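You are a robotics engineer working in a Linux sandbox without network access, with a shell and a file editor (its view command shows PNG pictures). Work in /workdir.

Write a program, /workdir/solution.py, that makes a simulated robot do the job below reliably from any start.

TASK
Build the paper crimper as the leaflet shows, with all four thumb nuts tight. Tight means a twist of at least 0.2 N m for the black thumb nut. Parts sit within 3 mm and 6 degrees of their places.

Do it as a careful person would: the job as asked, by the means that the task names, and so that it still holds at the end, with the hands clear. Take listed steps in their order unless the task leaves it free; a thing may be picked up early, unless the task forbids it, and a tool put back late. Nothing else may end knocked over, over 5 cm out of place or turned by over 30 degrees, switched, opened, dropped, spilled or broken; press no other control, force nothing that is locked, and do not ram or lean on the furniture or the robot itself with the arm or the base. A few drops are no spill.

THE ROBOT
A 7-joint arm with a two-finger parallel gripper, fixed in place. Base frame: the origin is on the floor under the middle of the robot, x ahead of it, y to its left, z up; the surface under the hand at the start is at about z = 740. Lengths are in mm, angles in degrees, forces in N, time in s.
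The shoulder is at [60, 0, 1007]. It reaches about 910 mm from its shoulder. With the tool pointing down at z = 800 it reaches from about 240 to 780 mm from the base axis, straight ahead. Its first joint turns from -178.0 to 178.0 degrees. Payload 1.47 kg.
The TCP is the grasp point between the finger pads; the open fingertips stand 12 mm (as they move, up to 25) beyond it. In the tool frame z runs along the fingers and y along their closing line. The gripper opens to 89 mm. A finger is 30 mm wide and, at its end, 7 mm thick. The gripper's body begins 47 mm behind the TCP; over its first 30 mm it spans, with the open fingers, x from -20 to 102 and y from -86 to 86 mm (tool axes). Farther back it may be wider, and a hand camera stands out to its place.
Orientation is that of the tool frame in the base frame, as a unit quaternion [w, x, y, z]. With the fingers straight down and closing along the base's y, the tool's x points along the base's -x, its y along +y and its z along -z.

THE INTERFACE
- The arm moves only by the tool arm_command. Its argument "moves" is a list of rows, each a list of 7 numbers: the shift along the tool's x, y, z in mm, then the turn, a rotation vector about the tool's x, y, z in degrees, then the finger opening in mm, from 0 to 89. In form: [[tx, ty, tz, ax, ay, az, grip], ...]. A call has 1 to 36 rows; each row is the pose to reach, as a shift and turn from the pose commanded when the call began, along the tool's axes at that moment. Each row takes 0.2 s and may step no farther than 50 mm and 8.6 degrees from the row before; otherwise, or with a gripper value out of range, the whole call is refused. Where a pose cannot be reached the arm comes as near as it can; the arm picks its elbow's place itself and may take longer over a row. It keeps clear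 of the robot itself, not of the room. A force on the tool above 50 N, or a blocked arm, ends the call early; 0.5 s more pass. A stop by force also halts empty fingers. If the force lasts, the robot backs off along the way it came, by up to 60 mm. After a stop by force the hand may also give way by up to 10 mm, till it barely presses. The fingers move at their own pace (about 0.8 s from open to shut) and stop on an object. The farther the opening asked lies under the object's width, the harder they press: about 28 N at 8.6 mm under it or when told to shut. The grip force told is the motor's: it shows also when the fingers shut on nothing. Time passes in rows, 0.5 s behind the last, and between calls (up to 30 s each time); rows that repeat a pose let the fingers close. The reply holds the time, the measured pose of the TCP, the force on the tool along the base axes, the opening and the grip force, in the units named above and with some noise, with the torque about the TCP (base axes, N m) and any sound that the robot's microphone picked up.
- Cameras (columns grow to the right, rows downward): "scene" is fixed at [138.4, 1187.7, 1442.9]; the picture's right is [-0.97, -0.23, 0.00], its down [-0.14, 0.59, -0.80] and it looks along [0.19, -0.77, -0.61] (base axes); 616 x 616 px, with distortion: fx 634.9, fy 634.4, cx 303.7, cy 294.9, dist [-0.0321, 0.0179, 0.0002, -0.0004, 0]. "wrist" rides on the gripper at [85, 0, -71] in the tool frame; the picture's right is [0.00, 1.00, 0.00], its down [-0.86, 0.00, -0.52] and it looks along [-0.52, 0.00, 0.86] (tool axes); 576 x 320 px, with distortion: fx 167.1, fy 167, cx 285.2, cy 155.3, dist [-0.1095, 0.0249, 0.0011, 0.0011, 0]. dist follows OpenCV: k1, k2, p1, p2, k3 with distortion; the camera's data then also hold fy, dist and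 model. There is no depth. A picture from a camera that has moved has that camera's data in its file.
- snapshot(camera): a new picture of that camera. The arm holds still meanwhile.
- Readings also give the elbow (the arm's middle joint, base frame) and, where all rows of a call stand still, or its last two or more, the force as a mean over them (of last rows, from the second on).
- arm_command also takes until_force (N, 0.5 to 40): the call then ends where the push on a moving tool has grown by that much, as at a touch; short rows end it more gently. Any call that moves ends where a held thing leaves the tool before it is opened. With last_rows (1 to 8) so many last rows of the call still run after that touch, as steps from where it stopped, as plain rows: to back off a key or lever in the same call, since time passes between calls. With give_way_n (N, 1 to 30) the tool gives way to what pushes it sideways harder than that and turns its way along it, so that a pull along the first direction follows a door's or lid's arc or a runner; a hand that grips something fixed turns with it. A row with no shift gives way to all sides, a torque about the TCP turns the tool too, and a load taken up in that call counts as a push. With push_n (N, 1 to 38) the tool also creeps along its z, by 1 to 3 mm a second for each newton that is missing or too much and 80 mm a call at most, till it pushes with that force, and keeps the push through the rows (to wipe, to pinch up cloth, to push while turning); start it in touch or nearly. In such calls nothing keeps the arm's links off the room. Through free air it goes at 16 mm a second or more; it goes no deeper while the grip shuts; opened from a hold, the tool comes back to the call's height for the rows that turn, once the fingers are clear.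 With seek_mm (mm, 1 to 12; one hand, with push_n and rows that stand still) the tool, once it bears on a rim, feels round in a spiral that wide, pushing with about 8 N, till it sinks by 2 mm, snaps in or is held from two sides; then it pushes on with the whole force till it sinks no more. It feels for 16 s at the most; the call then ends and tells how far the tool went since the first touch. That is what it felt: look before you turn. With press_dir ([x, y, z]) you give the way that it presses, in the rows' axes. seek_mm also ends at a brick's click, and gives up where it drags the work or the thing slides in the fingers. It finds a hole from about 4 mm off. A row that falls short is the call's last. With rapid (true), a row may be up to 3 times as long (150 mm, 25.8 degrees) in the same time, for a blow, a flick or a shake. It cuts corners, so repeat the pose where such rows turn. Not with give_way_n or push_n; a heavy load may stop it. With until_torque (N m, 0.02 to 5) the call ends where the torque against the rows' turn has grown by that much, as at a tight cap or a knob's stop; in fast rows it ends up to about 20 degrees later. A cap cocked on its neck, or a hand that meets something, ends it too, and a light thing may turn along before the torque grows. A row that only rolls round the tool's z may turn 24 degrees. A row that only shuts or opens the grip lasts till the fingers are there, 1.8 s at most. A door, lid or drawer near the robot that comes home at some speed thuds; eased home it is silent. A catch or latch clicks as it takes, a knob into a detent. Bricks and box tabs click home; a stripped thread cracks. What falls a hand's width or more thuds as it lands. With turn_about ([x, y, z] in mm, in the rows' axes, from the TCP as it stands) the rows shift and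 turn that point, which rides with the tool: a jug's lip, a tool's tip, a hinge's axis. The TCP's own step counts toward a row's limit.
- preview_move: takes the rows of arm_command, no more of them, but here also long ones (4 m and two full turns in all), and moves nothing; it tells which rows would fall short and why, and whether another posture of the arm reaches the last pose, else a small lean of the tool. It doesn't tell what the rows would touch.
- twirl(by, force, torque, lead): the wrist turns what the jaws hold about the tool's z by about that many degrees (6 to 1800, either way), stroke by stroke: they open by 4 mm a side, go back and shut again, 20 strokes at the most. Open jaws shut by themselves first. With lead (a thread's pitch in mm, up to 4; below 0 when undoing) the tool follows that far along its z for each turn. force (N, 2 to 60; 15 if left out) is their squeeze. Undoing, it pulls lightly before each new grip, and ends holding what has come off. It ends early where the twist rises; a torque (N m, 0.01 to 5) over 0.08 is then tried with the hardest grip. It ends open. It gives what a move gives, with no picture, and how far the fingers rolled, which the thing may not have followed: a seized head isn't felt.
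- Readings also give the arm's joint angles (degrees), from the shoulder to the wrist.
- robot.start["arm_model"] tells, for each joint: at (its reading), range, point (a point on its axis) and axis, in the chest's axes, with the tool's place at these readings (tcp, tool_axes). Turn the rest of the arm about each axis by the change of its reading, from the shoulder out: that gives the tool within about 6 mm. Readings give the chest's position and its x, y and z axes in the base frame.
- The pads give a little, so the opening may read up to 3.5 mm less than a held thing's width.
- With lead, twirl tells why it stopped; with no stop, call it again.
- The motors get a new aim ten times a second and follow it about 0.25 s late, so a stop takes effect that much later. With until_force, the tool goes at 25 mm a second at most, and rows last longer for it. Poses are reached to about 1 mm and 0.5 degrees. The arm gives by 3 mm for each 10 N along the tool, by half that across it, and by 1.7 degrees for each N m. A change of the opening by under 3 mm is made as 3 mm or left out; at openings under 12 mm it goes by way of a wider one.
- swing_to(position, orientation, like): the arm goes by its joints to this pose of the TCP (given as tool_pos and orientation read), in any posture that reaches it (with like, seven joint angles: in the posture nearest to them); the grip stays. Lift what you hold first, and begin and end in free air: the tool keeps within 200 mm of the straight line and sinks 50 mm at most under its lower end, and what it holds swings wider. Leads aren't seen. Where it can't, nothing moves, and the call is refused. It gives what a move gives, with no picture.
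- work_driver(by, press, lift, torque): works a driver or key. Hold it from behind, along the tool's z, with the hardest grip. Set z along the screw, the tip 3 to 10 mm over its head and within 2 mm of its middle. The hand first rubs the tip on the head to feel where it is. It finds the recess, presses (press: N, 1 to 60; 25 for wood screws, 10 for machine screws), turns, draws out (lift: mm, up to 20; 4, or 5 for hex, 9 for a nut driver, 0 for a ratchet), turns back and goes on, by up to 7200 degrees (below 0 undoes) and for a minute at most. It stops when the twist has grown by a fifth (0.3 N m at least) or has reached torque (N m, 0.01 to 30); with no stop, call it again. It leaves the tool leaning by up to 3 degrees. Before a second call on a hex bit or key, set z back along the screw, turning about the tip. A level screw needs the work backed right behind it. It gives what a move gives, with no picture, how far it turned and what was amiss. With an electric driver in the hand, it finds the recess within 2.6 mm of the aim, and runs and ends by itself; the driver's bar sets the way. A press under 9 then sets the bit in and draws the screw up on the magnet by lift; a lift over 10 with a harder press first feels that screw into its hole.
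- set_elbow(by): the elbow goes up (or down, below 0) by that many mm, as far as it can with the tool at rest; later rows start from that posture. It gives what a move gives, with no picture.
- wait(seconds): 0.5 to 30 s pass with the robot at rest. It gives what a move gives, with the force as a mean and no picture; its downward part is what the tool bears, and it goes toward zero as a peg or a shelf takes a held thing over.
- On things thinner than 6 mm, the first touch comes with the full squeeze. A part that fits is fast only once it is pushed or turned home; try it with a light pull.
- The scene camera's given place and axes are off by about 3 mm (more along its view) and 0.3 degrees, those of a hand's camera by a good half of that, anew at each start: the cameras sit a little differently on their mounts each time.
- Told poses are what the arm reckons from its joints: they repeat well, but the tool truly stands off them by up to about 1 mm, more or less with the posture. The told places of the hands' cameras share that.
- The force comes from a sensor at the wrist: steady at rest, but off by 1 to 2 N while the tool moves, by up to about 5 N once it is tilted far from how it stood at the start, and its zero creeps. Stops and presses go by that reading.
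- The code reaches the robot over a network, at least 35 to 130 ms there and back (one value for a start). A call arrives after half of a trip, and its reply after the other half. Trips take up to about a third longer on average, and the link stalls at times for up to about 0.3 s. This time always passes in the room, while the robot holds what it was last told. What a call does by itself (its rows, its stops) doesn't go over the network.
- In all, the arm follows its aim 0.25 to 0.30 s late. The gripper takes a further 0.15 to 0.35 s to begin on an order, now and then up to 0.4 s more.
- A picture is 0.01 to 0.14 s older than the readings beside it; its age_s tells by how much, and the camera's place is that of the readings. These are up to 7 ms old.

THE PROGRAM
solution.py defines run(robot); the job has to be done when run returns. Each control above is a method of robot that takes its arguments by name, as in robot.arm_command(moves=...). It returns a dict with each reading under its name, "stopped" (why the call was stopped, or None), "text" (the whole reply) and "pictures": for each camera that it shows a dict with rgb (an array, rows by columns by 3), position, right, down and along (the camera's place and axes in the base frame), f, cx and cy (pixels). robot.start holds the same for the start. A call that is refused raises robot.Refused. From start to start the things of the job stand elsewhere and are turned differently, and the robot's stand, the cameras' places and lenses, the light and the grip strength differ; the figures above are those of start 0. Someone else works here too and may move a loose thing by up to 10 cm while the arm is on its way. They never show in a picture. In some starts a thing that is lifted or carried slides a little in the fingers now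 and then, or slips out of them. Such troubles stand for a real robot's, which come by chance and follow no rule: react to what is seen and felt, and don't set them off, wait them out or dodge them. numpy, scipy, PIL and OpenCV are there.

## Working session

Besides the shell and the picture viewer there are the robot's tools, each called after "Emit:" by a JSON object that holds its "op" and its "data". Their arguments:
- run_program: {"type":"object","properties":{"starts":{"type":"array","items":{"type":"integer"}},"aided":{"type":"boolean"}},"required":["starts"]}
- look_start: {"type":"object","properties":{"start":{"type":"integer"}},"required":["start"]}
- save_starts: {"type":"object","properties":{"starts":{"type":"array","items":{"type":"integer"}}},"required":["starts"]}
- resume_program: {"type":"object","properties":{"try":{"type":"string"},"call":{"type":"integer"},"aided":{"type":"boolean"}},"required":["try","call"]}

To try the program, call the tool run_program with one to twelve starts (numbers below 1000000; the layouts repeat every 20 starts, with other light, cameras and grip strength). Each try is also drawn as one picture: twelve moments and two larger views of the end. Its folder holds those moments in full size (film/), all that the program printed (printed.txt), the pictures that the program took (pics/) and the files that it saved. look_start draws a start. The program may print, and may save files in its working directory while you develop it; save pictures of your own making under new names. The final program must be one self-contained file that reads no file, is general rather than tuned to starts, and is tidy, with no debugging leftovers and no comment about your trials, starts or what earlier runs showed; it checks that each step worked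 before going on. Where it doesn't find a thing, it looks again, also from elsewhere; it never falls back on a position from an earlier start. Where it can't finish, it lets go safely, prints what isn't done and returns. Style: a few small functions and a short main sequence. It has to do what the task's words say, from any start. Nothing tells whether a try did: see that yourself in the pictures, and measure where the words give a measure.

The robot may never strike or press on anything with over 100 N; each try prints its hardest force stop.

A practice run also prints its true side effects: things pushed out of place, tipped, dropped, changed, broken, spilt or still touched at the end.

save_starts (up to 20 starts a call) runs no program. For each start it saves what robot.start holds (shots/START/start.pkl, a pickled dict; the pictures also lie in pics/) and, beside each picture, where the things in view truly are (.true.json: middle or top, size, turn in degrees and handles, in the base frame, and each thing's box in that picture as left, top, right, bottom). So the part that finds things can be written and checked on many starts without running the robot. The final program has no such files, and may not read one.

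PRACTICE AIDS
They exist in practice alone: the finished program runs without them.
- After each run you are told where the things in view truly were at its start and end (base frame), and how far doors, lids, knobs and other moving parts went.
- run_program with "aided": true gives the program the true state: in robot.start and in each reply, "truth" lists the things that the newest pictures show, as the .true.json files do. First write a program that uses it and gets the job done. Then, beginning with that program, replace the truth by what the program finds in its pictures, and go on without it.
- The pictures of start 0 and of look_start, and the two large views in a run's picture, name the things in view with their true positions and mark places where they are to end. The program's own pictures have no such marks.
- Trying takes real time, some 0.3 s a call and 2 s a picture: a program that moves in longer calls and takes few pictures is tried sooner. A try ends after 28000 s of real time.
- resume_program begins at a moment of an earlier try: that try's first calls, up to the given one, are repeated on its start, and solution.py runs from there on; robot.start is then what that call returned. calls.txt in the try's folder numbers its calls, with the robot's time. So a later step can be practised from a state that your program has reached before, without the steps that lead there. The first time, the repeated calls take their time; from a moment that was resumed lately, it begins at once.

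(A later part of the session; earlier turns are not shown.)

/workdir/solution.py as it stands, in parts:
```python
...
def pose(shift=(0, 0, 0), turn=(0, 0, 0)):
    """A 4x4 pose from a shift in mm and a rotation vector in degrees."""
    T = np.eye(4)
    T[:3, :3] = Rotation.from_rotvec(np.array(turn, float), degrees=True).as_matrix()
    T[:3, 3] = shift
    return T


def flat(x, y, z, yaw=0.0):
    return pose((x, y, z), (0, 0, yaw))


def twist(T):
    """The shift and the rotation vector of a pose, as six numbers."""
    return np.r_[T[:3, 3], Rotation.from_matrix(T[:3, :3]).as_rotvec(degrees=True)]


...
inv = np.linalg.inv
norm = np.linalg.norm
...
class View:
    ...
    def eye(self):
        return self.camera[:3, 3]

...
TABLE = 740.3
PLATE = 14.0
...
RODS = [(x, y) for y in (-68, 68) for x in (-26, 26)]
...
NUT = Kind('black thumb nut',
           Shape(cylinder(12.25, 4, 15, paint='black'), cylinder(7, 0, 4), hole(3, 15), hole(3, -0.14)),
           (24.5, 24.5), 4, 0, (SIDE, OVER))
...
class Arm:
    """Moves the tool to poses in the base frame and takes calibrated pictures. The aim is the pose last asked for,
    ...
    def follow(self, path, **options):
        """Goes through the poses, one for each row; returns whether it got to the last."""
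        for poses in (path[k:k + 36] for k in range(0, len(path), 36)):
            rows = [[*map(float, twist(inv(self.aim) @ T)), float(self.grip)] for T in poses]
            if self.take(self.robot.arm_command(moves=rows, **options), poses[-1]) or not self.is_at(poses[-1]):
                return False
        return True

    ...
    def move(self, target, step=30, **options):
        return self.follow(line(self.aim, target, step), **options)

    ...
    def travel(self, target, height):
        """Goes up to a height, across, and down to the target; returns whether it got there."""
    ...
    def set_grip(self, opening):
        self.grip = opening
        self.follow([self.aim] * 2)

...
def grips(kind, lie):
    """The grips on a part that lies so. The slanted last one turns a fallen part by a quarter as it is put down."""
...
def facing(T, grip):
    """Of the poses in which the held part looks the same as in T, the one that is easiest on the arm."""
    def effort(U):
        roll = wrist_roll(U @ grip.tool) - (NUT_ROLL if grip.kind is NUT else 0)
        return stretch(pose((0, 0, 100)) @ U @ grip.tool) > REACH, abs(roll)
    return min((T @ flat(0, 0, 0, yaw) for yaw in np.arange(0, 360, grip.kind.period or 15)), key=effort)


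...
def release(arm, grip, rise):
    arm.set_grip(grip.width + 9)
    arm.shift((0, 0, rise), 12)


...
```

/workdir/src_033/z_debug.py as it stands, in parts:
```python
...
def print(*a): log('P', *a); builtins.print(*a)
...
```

View /workdir/view/q.png

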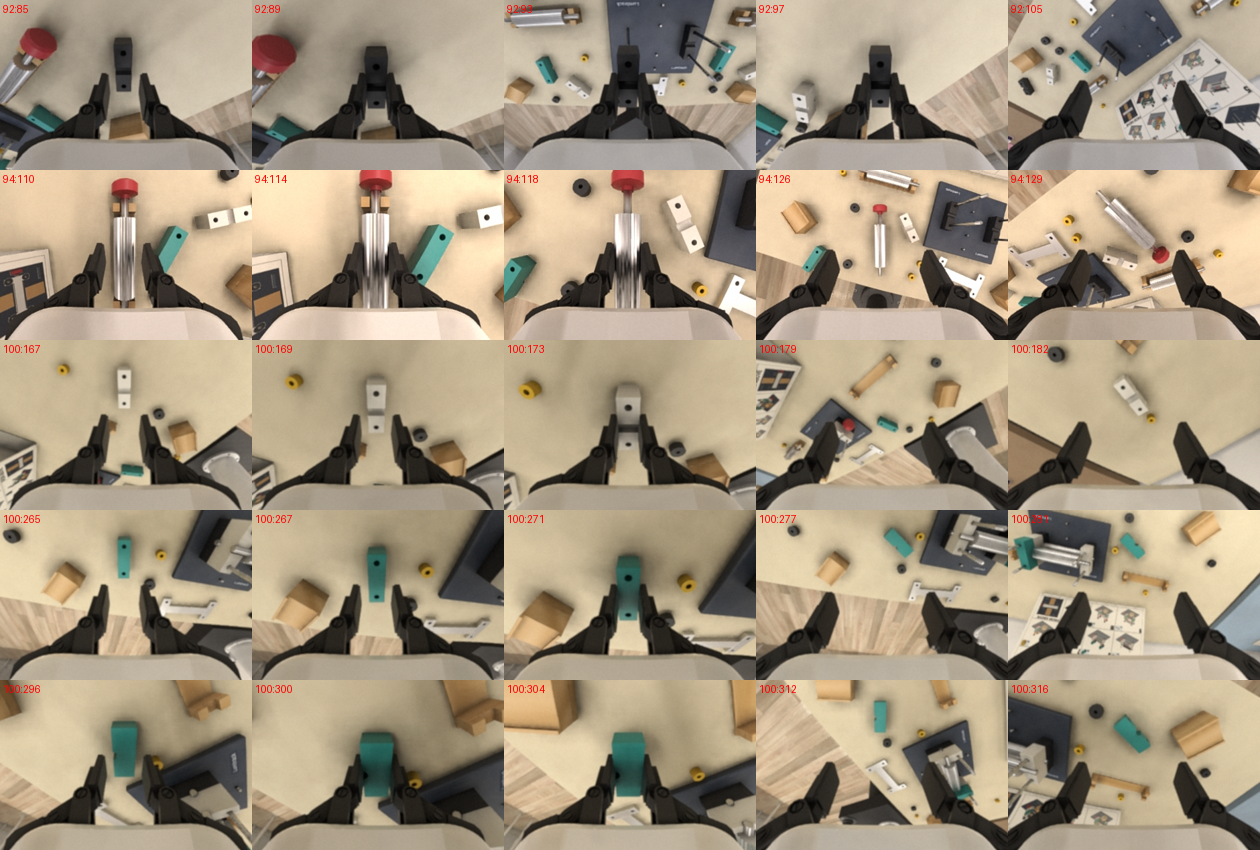

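View /workdir/view/p.png

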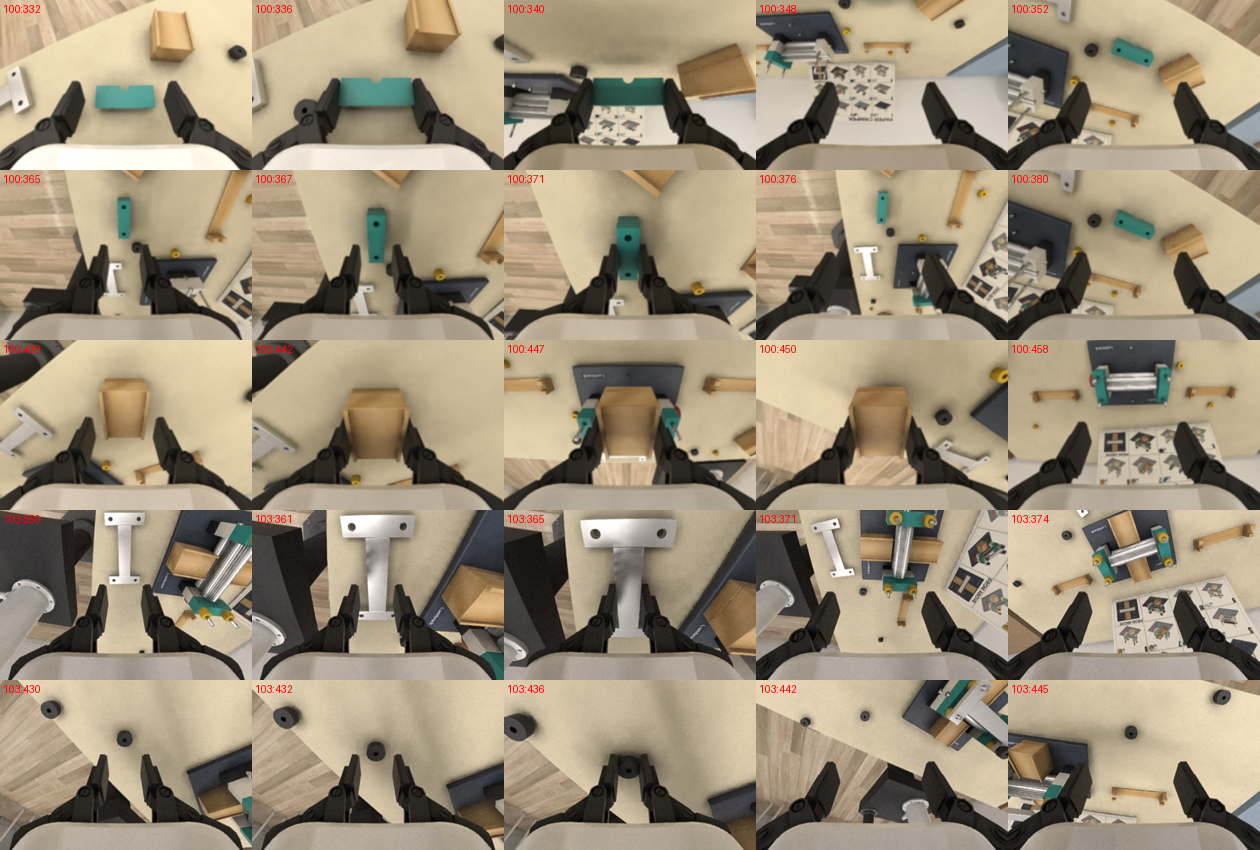

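```bash
cd /workdir && cp keep_033.py solution.py && cat >> solution.py <<'E'


def run(robot):
    arm = Arm(robot); arm.grip = 34
    base = min([flat(480.3, 200.5, TABLE, 0), flat(481, 339.7, TABLE, 45)], key=lambda T: norm((T @ pose((26, 68, 0)) - arm.pose)[:2, 3]))
    grip = next(grips(NUT, np.eye(4)))
    for rod in RODS:
        tool = facing(base @ pose((*rod, PLATE + 108)), grip) @ grip.tool
        arm.travel(pose((0, 0, 25)) @ tool, 0); arm.move(tool, 4, until_force=6)
        arm.set_grip(10); start = arm.pose; m0 = arm.reply['moment'][2]
        arm.follow([arm.aim @ pose(turn=(0, 0, 0.5 * k)) for k in range(1, 31)], until_torque=0.25)
        print(rod, 'gap', arm.gap, 'rolled %.1f' % twist(inv(start) @ arm.pose)[5], 'Mz', m0, '->', arm.reply['moment'][2], arm.reply['stopped'])
        release(arm, grip, 30)
E
tail -1 runs/033_start102/calls.txt runs/033_start103/calls.txt 2>/dev/null || for s in 102 103; do tail -n1 runs/033_start$s/calls.txt; done
```

```text
515 1603.6 s arm_command
557 1839.5 s arm_command
```

Emit:
{"op": "resume_program", "data": {"try": "033_start103", "call": 557}}

```text
start 103: the program ran to its end; ended at 1895 s after 29 calls; force stops 0; side effects: none; picture: runs/034_start103/film.png
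truly, at the start (base frame, mm): black side block middle [247.0, 357.0, 753.0], turned -5.0 degrees; black side block middle [467.0, -166.0, 753.0], turned -145.0 degrees; white side block middle [469.0, 578.0, 755.0], turned -81.0 degrees; white side block middle [619.0, -213.0, 755.0], turned 110.0 degrees; teal side block middle [335.0, 598.0, 754.0], turned 168.0 degrees; teal side block middle [326.0, -123.0, 754.0], turned 176.0 degrees; knob roller middle [534.0, -61.0, 765.0], turned -90.0 degrees; plain roller middle [536.0, 450.0, 765.0], turned -90.0 degrees; crimper bridge middle [298.0, 180.0, 744.0], turned 101.0 degrees; yellow buffer middle [313.0, 393.0, 747.0], turned -36.0 degrees; yellow buffer middle [402.0, 392.0, 747.0], turned 7.0 degrees; yellow buffer middle [369.0, -35.0, 747.0], turned -89.0 degrees; yellow buffer middle [612.0, 81.0, 747.0], turned -153.0 degrees; feed block middle [450.0, 699.0, 762.0], turned 81.0 degrees; feed block middle [651.0, -56.0, 762.0], turned -18.0 degrees; black thumb nut middle [315.0, 442.0, 747.0], turned -87.0 degrees
truly, at the end (base frame, mm): black side block middle [481.0, 133.0, 767.0], turned -90.0 degrees; black side block middle [480.0, 269.0, 767.0], turned -90.0 degrees; white side block middle [480.0, 132.0, 795.0], turned -90.0 degrees; white side block middle [480.0, 269.0, 795.0], turned 90.0 degrees; teal side block middle [480.0, 269.0, 825.0], turned 90.0 degrees; teal side block middle [480.0, 132.0, 825.0], turned -90.0 degrees; knob roller middle [481.0, 192.0, 779.0], turned -90.0 degrees; plain roller middle [480.0, 201.0, 810.0], turned -90.0 degrees; crimper bridge middle [480.0, 200.0, 857.0], turned 90.0 degrees; yellow buffer middle [506.0, 269.0, 846.0], turned -66.0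 degrees; yellow buffer middle [454.0, 132.0, 846.0], turned -14.0 degrees; yellow buffer middle [454.0, 269.0, 846.0], turned -60.0 degrees; yellow buffer middle [507.0, 132.0, 846.0], turned 146.0 degrees; feed block middle [425.0, 200.0, 776.0], turned 90.0 degrees; feed block middle [534.0, 200.0, 776.0], turned -90.0 degrees; black thumb nut middle [506.0, 132.0, 869.0], turned 90.0 degrees
(-26, -68) gap 23.1 rolled 5.9 Mz -0.05 -> -0.12 stopped in row 14: the torque grew by the amount asked; the commanded pose is now the measured one
(26, -68) gap 23.1 rolled 7.5 Mz -0.07 -> -0.05 stopped in row 17: the torque grew by the amount asked; the commanded pose is now the measured one
(-26, 68) gap 24.8 rolled 0.7 Mz 0.04 -> -0.02 stopped in row 4: the torque grew by the amount asked; the commanded pose is now the measured one
(26, 68) gap 24.4 rolled 14.7 Mz 0.01 -> 0.03 None
```

Emit:
{"op": "resume_program", "data": {"try": "033_start102", "call": 515}}

```text
start 102: the program ran to its end; ended at 1671 s after 28 calls; force stops 0; side effects: none; picture: runs/035_start102/film.png
truly, at the start (base frame, mm): black side block middle [164.0, 486.0, 753.0], turned 9.0 degrees; black side block middle [838.0, 102.0, 753.0], turned 8.0 degrees; white side block middle [117.0, 684.0, 755.0], turned -45.0 degrees; white side block middle [819.0, 316.0, 755.0], turned -87.0 degrees; teal side block middle [303.0, 284.0, 754.0], turned -160.0 degrees; teal side block middle [586.0, 90.0, 754.0], turned 15.0 degrees; knob roller middle [704.0, 193.0, 765.0], turned -45.0 degrees; plain roller middle [344.0, 556.0, 765.0], turned -45.0 degrees; crimper bridge middle [415.0, 194.0, 744.0], turned -45.0 degrees; yellow buffer middle [341.0, 486.0, 747.0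], turned 2.0 degrees; yellow buffer middle [196.0, 327.0, 747.0], turned -145.0 degrees; yellow buffer middle [328.0, 169.0, 747.0], turned -7.0 degrees; yellow buffer middle [529.0, 2.0, 747.0], turned -42.0 degrees; feed block middle [298.0, 410.0, 762.0], turned -124.0 degrees; feed block middle [736.0, -70.0, 762.0], turned 102.0 degrees; black thumb nut middle [197.0, 384.0, 747.0], turned 50.0 degrees
truly, at the end (base frame, mm): black side block middle [529.0, 292.0, 767.0], turned -45.0 degrees; black side block middle [433.0, 387.0, 767.0], turned -45.0 degrees; white side block middle [433.0, 388.0, 795.0], turned -45.0 degrees; white side block middle [529.0, 292.0, 795.0], turned -45.0 degrees; teal side block middle [529.0, 291.0, 825.0], turned 134.0 degrees; teal side block middle [433.0, 388.0, 825.0], turned 135.0 degrees; knob roller middle [489.0, 332.0, 779.0], turned -45.0 degrees; plain roller middle [481.0, 340.0, 810.0], turned 135.0 degrees; crimper bridge middle [481.0, 340.0, 857.0], turned -45.0 degrees; yellow buffer middle [548.0, 310.0, 846.0], turned -29.0 degrees; yellow buffer middle [452.0, 406.0, 846.0], turned -166.0 degrees; yellow buffer middle [511.0, 273.0, 846.0], turned -23.0 degrees; yellow buffer middle [414.0, 370.0, 846.0], turned 3.0 degrees; feed block middle [519.0, 378.0, 776.0], turned 135.0 degrees; feed block middle [442.0, 301.0, 776.0], turned 135.0 degrees; black thumb nut middle [451.0, 406.0, 869.0], turned -89.0 degrees
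(-26, -68) gap 24.8 rolled 14.7 Mz 0.03 -> 0.08 None
(26, -68) gap 23.1 rolled 14.6 Mz -0.05 -> 0.11 None
(-26, 68) gap 24.8 rolled 14.9 Mz -0.02 -> 0.13 None
(26, 68) gap 24.5 rolled 0.6 Mz 0.09 -> -0.03 stopped in row 4: the torque grew by the amount asked; the commanded pose is now the measured one
```

```bash
cd /workdir && cp keep_033.py solution.py && cmp solution.py runs/033_start92/solution.py && echo "restored: identical to the tried program"
```

```text
restored: identical to the tried program
```

```bash
cd /workdir && cp keep_033.py solution.py && cat >> solution.py <<'E'


def run(robot):
    arm = Arm(robot); arm.grip = 34
    base = min([flat(480.3, 200.5, TABLE, 0), flat(481, 339.7, TABLE, 45)], key=lambda T: norm((T @ pose((26, 68, 0)) - arm.pose)[:2, 3]))
    grip = next(grips(NUT, np.eye(4)))
    def nuts():
        r = robot.snapshot(camera='wrist'); t = r.get('truth') or []
        t = t['things'] if isinstance(t, dict) else t
        return [(np.round(x['centre']).astype(int).tolist(), x['yaw']) for x in t if 'nut' in x['name']]
    for rod in RODS:
        tool = facing(base @ pose((*rod, PLATE + 108)), grip) @ grip.tool
        arm.travel(pose((0, 0, 25)) @ tool, 0); print(rod, np.round(tool[:2, 3]), 'before', nuts()); arm.move(tool, 4, until_force=6)
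        arm.set_grip(0); out = ['%.2f/%.1f' % (arm.reply['moment'][2], arm.gap)]
        for k in range(14):
            arm.follow([arm.aim @ pose(turn=(0, 0, a)) for a in (1.5, 3, 3)], until_torque=0.45)
            out.append('%.2f/%.1f' % (arm.reply['moment'][2], arm.gap) + '!' * bool(arm.reply['stopped']))
            if arm.reply['stopped'] or arm.reply['moment'][2] > 0.4: break
        print('  Mz/gap each 3 deg:', *out)
        release(arm, grip, 25); print('  after', nuts())
E
```

```text
(no output)
```

Emit:
{"op": "resume_program", "data": {"try": "033_start102", "call": 515, "aided": true}}

```text
start 102: the program ran to its end; ended at 1722 s after 88 calls; force stops 0; side effects: none; picture: runs/036_start102/film.png
truly, at the start (base frame, mm): black side block middle [164.0, 486.0, 753.0], turned 9.0 degrees; black side block middle [838.0, 102.0, 753.0], turned 8.0 degrees; white side block middle [117.0, 684.0, 755.0], turned -45.0 degrees; white side block middle [819.0, 316.0, 755.0], turned -87.0 degrees; teal side block middle [303.0, 284.0, 754.0], turned -160.0 degrees; teal side block middle [586.0, 90.0, 754.0], turned 15.0 degrees; knob roller middle [704.0, 193.0, 765.0], turned -45.0 degrees; plain roller middle [344.0, 556.0, 765.0], turned -45.0 degrees; crimper bridge middle [415.0, 194.0, 744.0], turned -45.0 degrees; yellow buffer middle [341.0, 486.0, 747.0], turned 2.0 degrees; yellow buffer middle [196.0, 327.0, 747.0], turned -145.0 degrees; yellow buffer middle [328.0, 169.0, 747.0], turned -7.0 degrees; yellow buffer middle [529.0, 2.0, 747.0], turned -42.0 degrees; feed block middle [298.0, 410.0, 762.0], turned -124.0 degrees; feed block middle [736.0, -70.0, 762.0], turned 102.0 degrees; black thumb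 nut middle [197.0, 384.0, 747.0], turned 50.0 degrees
truly, at the end (base frame, mm): black side block middle [529.0, 292.0, 767.0], turned -45.0 degrees; black side block middle [433.0, 387.0, 767.0], turned -45.0 degrees; white side block middle [433.0, 388.0, 795.0], turned -45.0 degrees; white side block middle [529.0, 292.0, 795.0], turned -45.0 degrees; teal side block middle [529.0, 291.0, 825.0], turned 134.0 degrees; teal side block middle [433.0, 388.0, 825.0], turned 135.0 degrees; knob roller middle [489.0, 332.0, 779.0], turned -45.0 degrees; plain roller middle [481.0, 340.0, 810.0], turned 135.0 degrees; crimper bridge middle [481.0, 340.0, 857.0], turned -45.0 degrees; yellow buffer middle [548.0, 310.0, 846.0], turned -29.0 degrees; yellow buffer middle [452.0, 406.0, 846.0], turned -166.0 degrees; yellow buffer middle [511.0, 274.0, 846.0], turned -23.0 degrees; yellow buffer middle [414.0, 370.0, 846.0], turned 3.0 degrees; feed block middle [520.0, 378.0, 776.0], turned 135.0 degrees; feed block middle [442.0, 301.0, 776.0], turned 135.0 degrees; black thumb nut middle [451.0, 406.0, 869.0], turned -90.0 degrees
(-26, -68) [511. 273.] before [([451, 406, 869], -88.0)]
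  Mz/gap each 3 deg: 0.04/24.8 0.12/24.8 0.20/24.8 0.15/24.8 0.09/24.8 0.07/24.8 0.06/24.5 0.01/24.5 -0.04/24.0 -0.12/23.6 0.15/23.1 0.36/23.1 0.33/23.6 0.34/24.0 0.21/24.5
  after [([451, 406, 869], -88.0)]
(26, -68) [547. 310.] before [([451, 406, 869], -88.0)]
  Mz/gap each 3 deg: 0.05/24.8 0.07/24.8 0.03/24.5 -0.01/24.0 -0.06/23.6 0.09/23.1 0.26/23.1 0.38/23.6 0.30/24.0 0.12/24.0 0.21/24.5 0.27/24.8 0.26/24.8 0.16/24.8 0.15/24.8
  after [([451, 406, 869], -88.0)]
(-26, 68) [415. 369.] before [([451, 406, 869], -88.0), ([510, 273, 869], 170.0)]
  Mz/gap each 3 deg: -0.02/24.8 0.21/24.8 0.18/24.8 0.17/24.8 0.14/24.8 0.14/24.8 0.06/24.8 0.07/24.5 0.00/24.0 -0.06/23.6 0.10/23.1 0.30/23.1 0.35/23.6 0.27/24.0 0.28/24.5
  after [([451, 406, 869], -88.0), ([510, 273, 869], 171.0)]
(26, 68) [451. 406.] before [([451, 406, 869], -88.0)]
  Mz/gap each 3 deg: 0.03/24.5 0.20/24.5 0.22/24.8 0.24/24.8 0.19/24.8 0.16/24.8 0.15/24.8 0.12/24.8 0.04/24.8 0.02/24.5 -0.01/24.0 -0.08/23.6 0.09/23.1 0.30/23.1 0.33/23.6
  after [([451, 406, 869], -90.0)]
```

```bash
cd /workdir && cp solution.py probe2.py && cp keep_033.py solution.py && cmp solution.py runs/033_start92/solution.py && echo "restored: identical to the tried program"
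```

```text
restored: identical to the tried program
```

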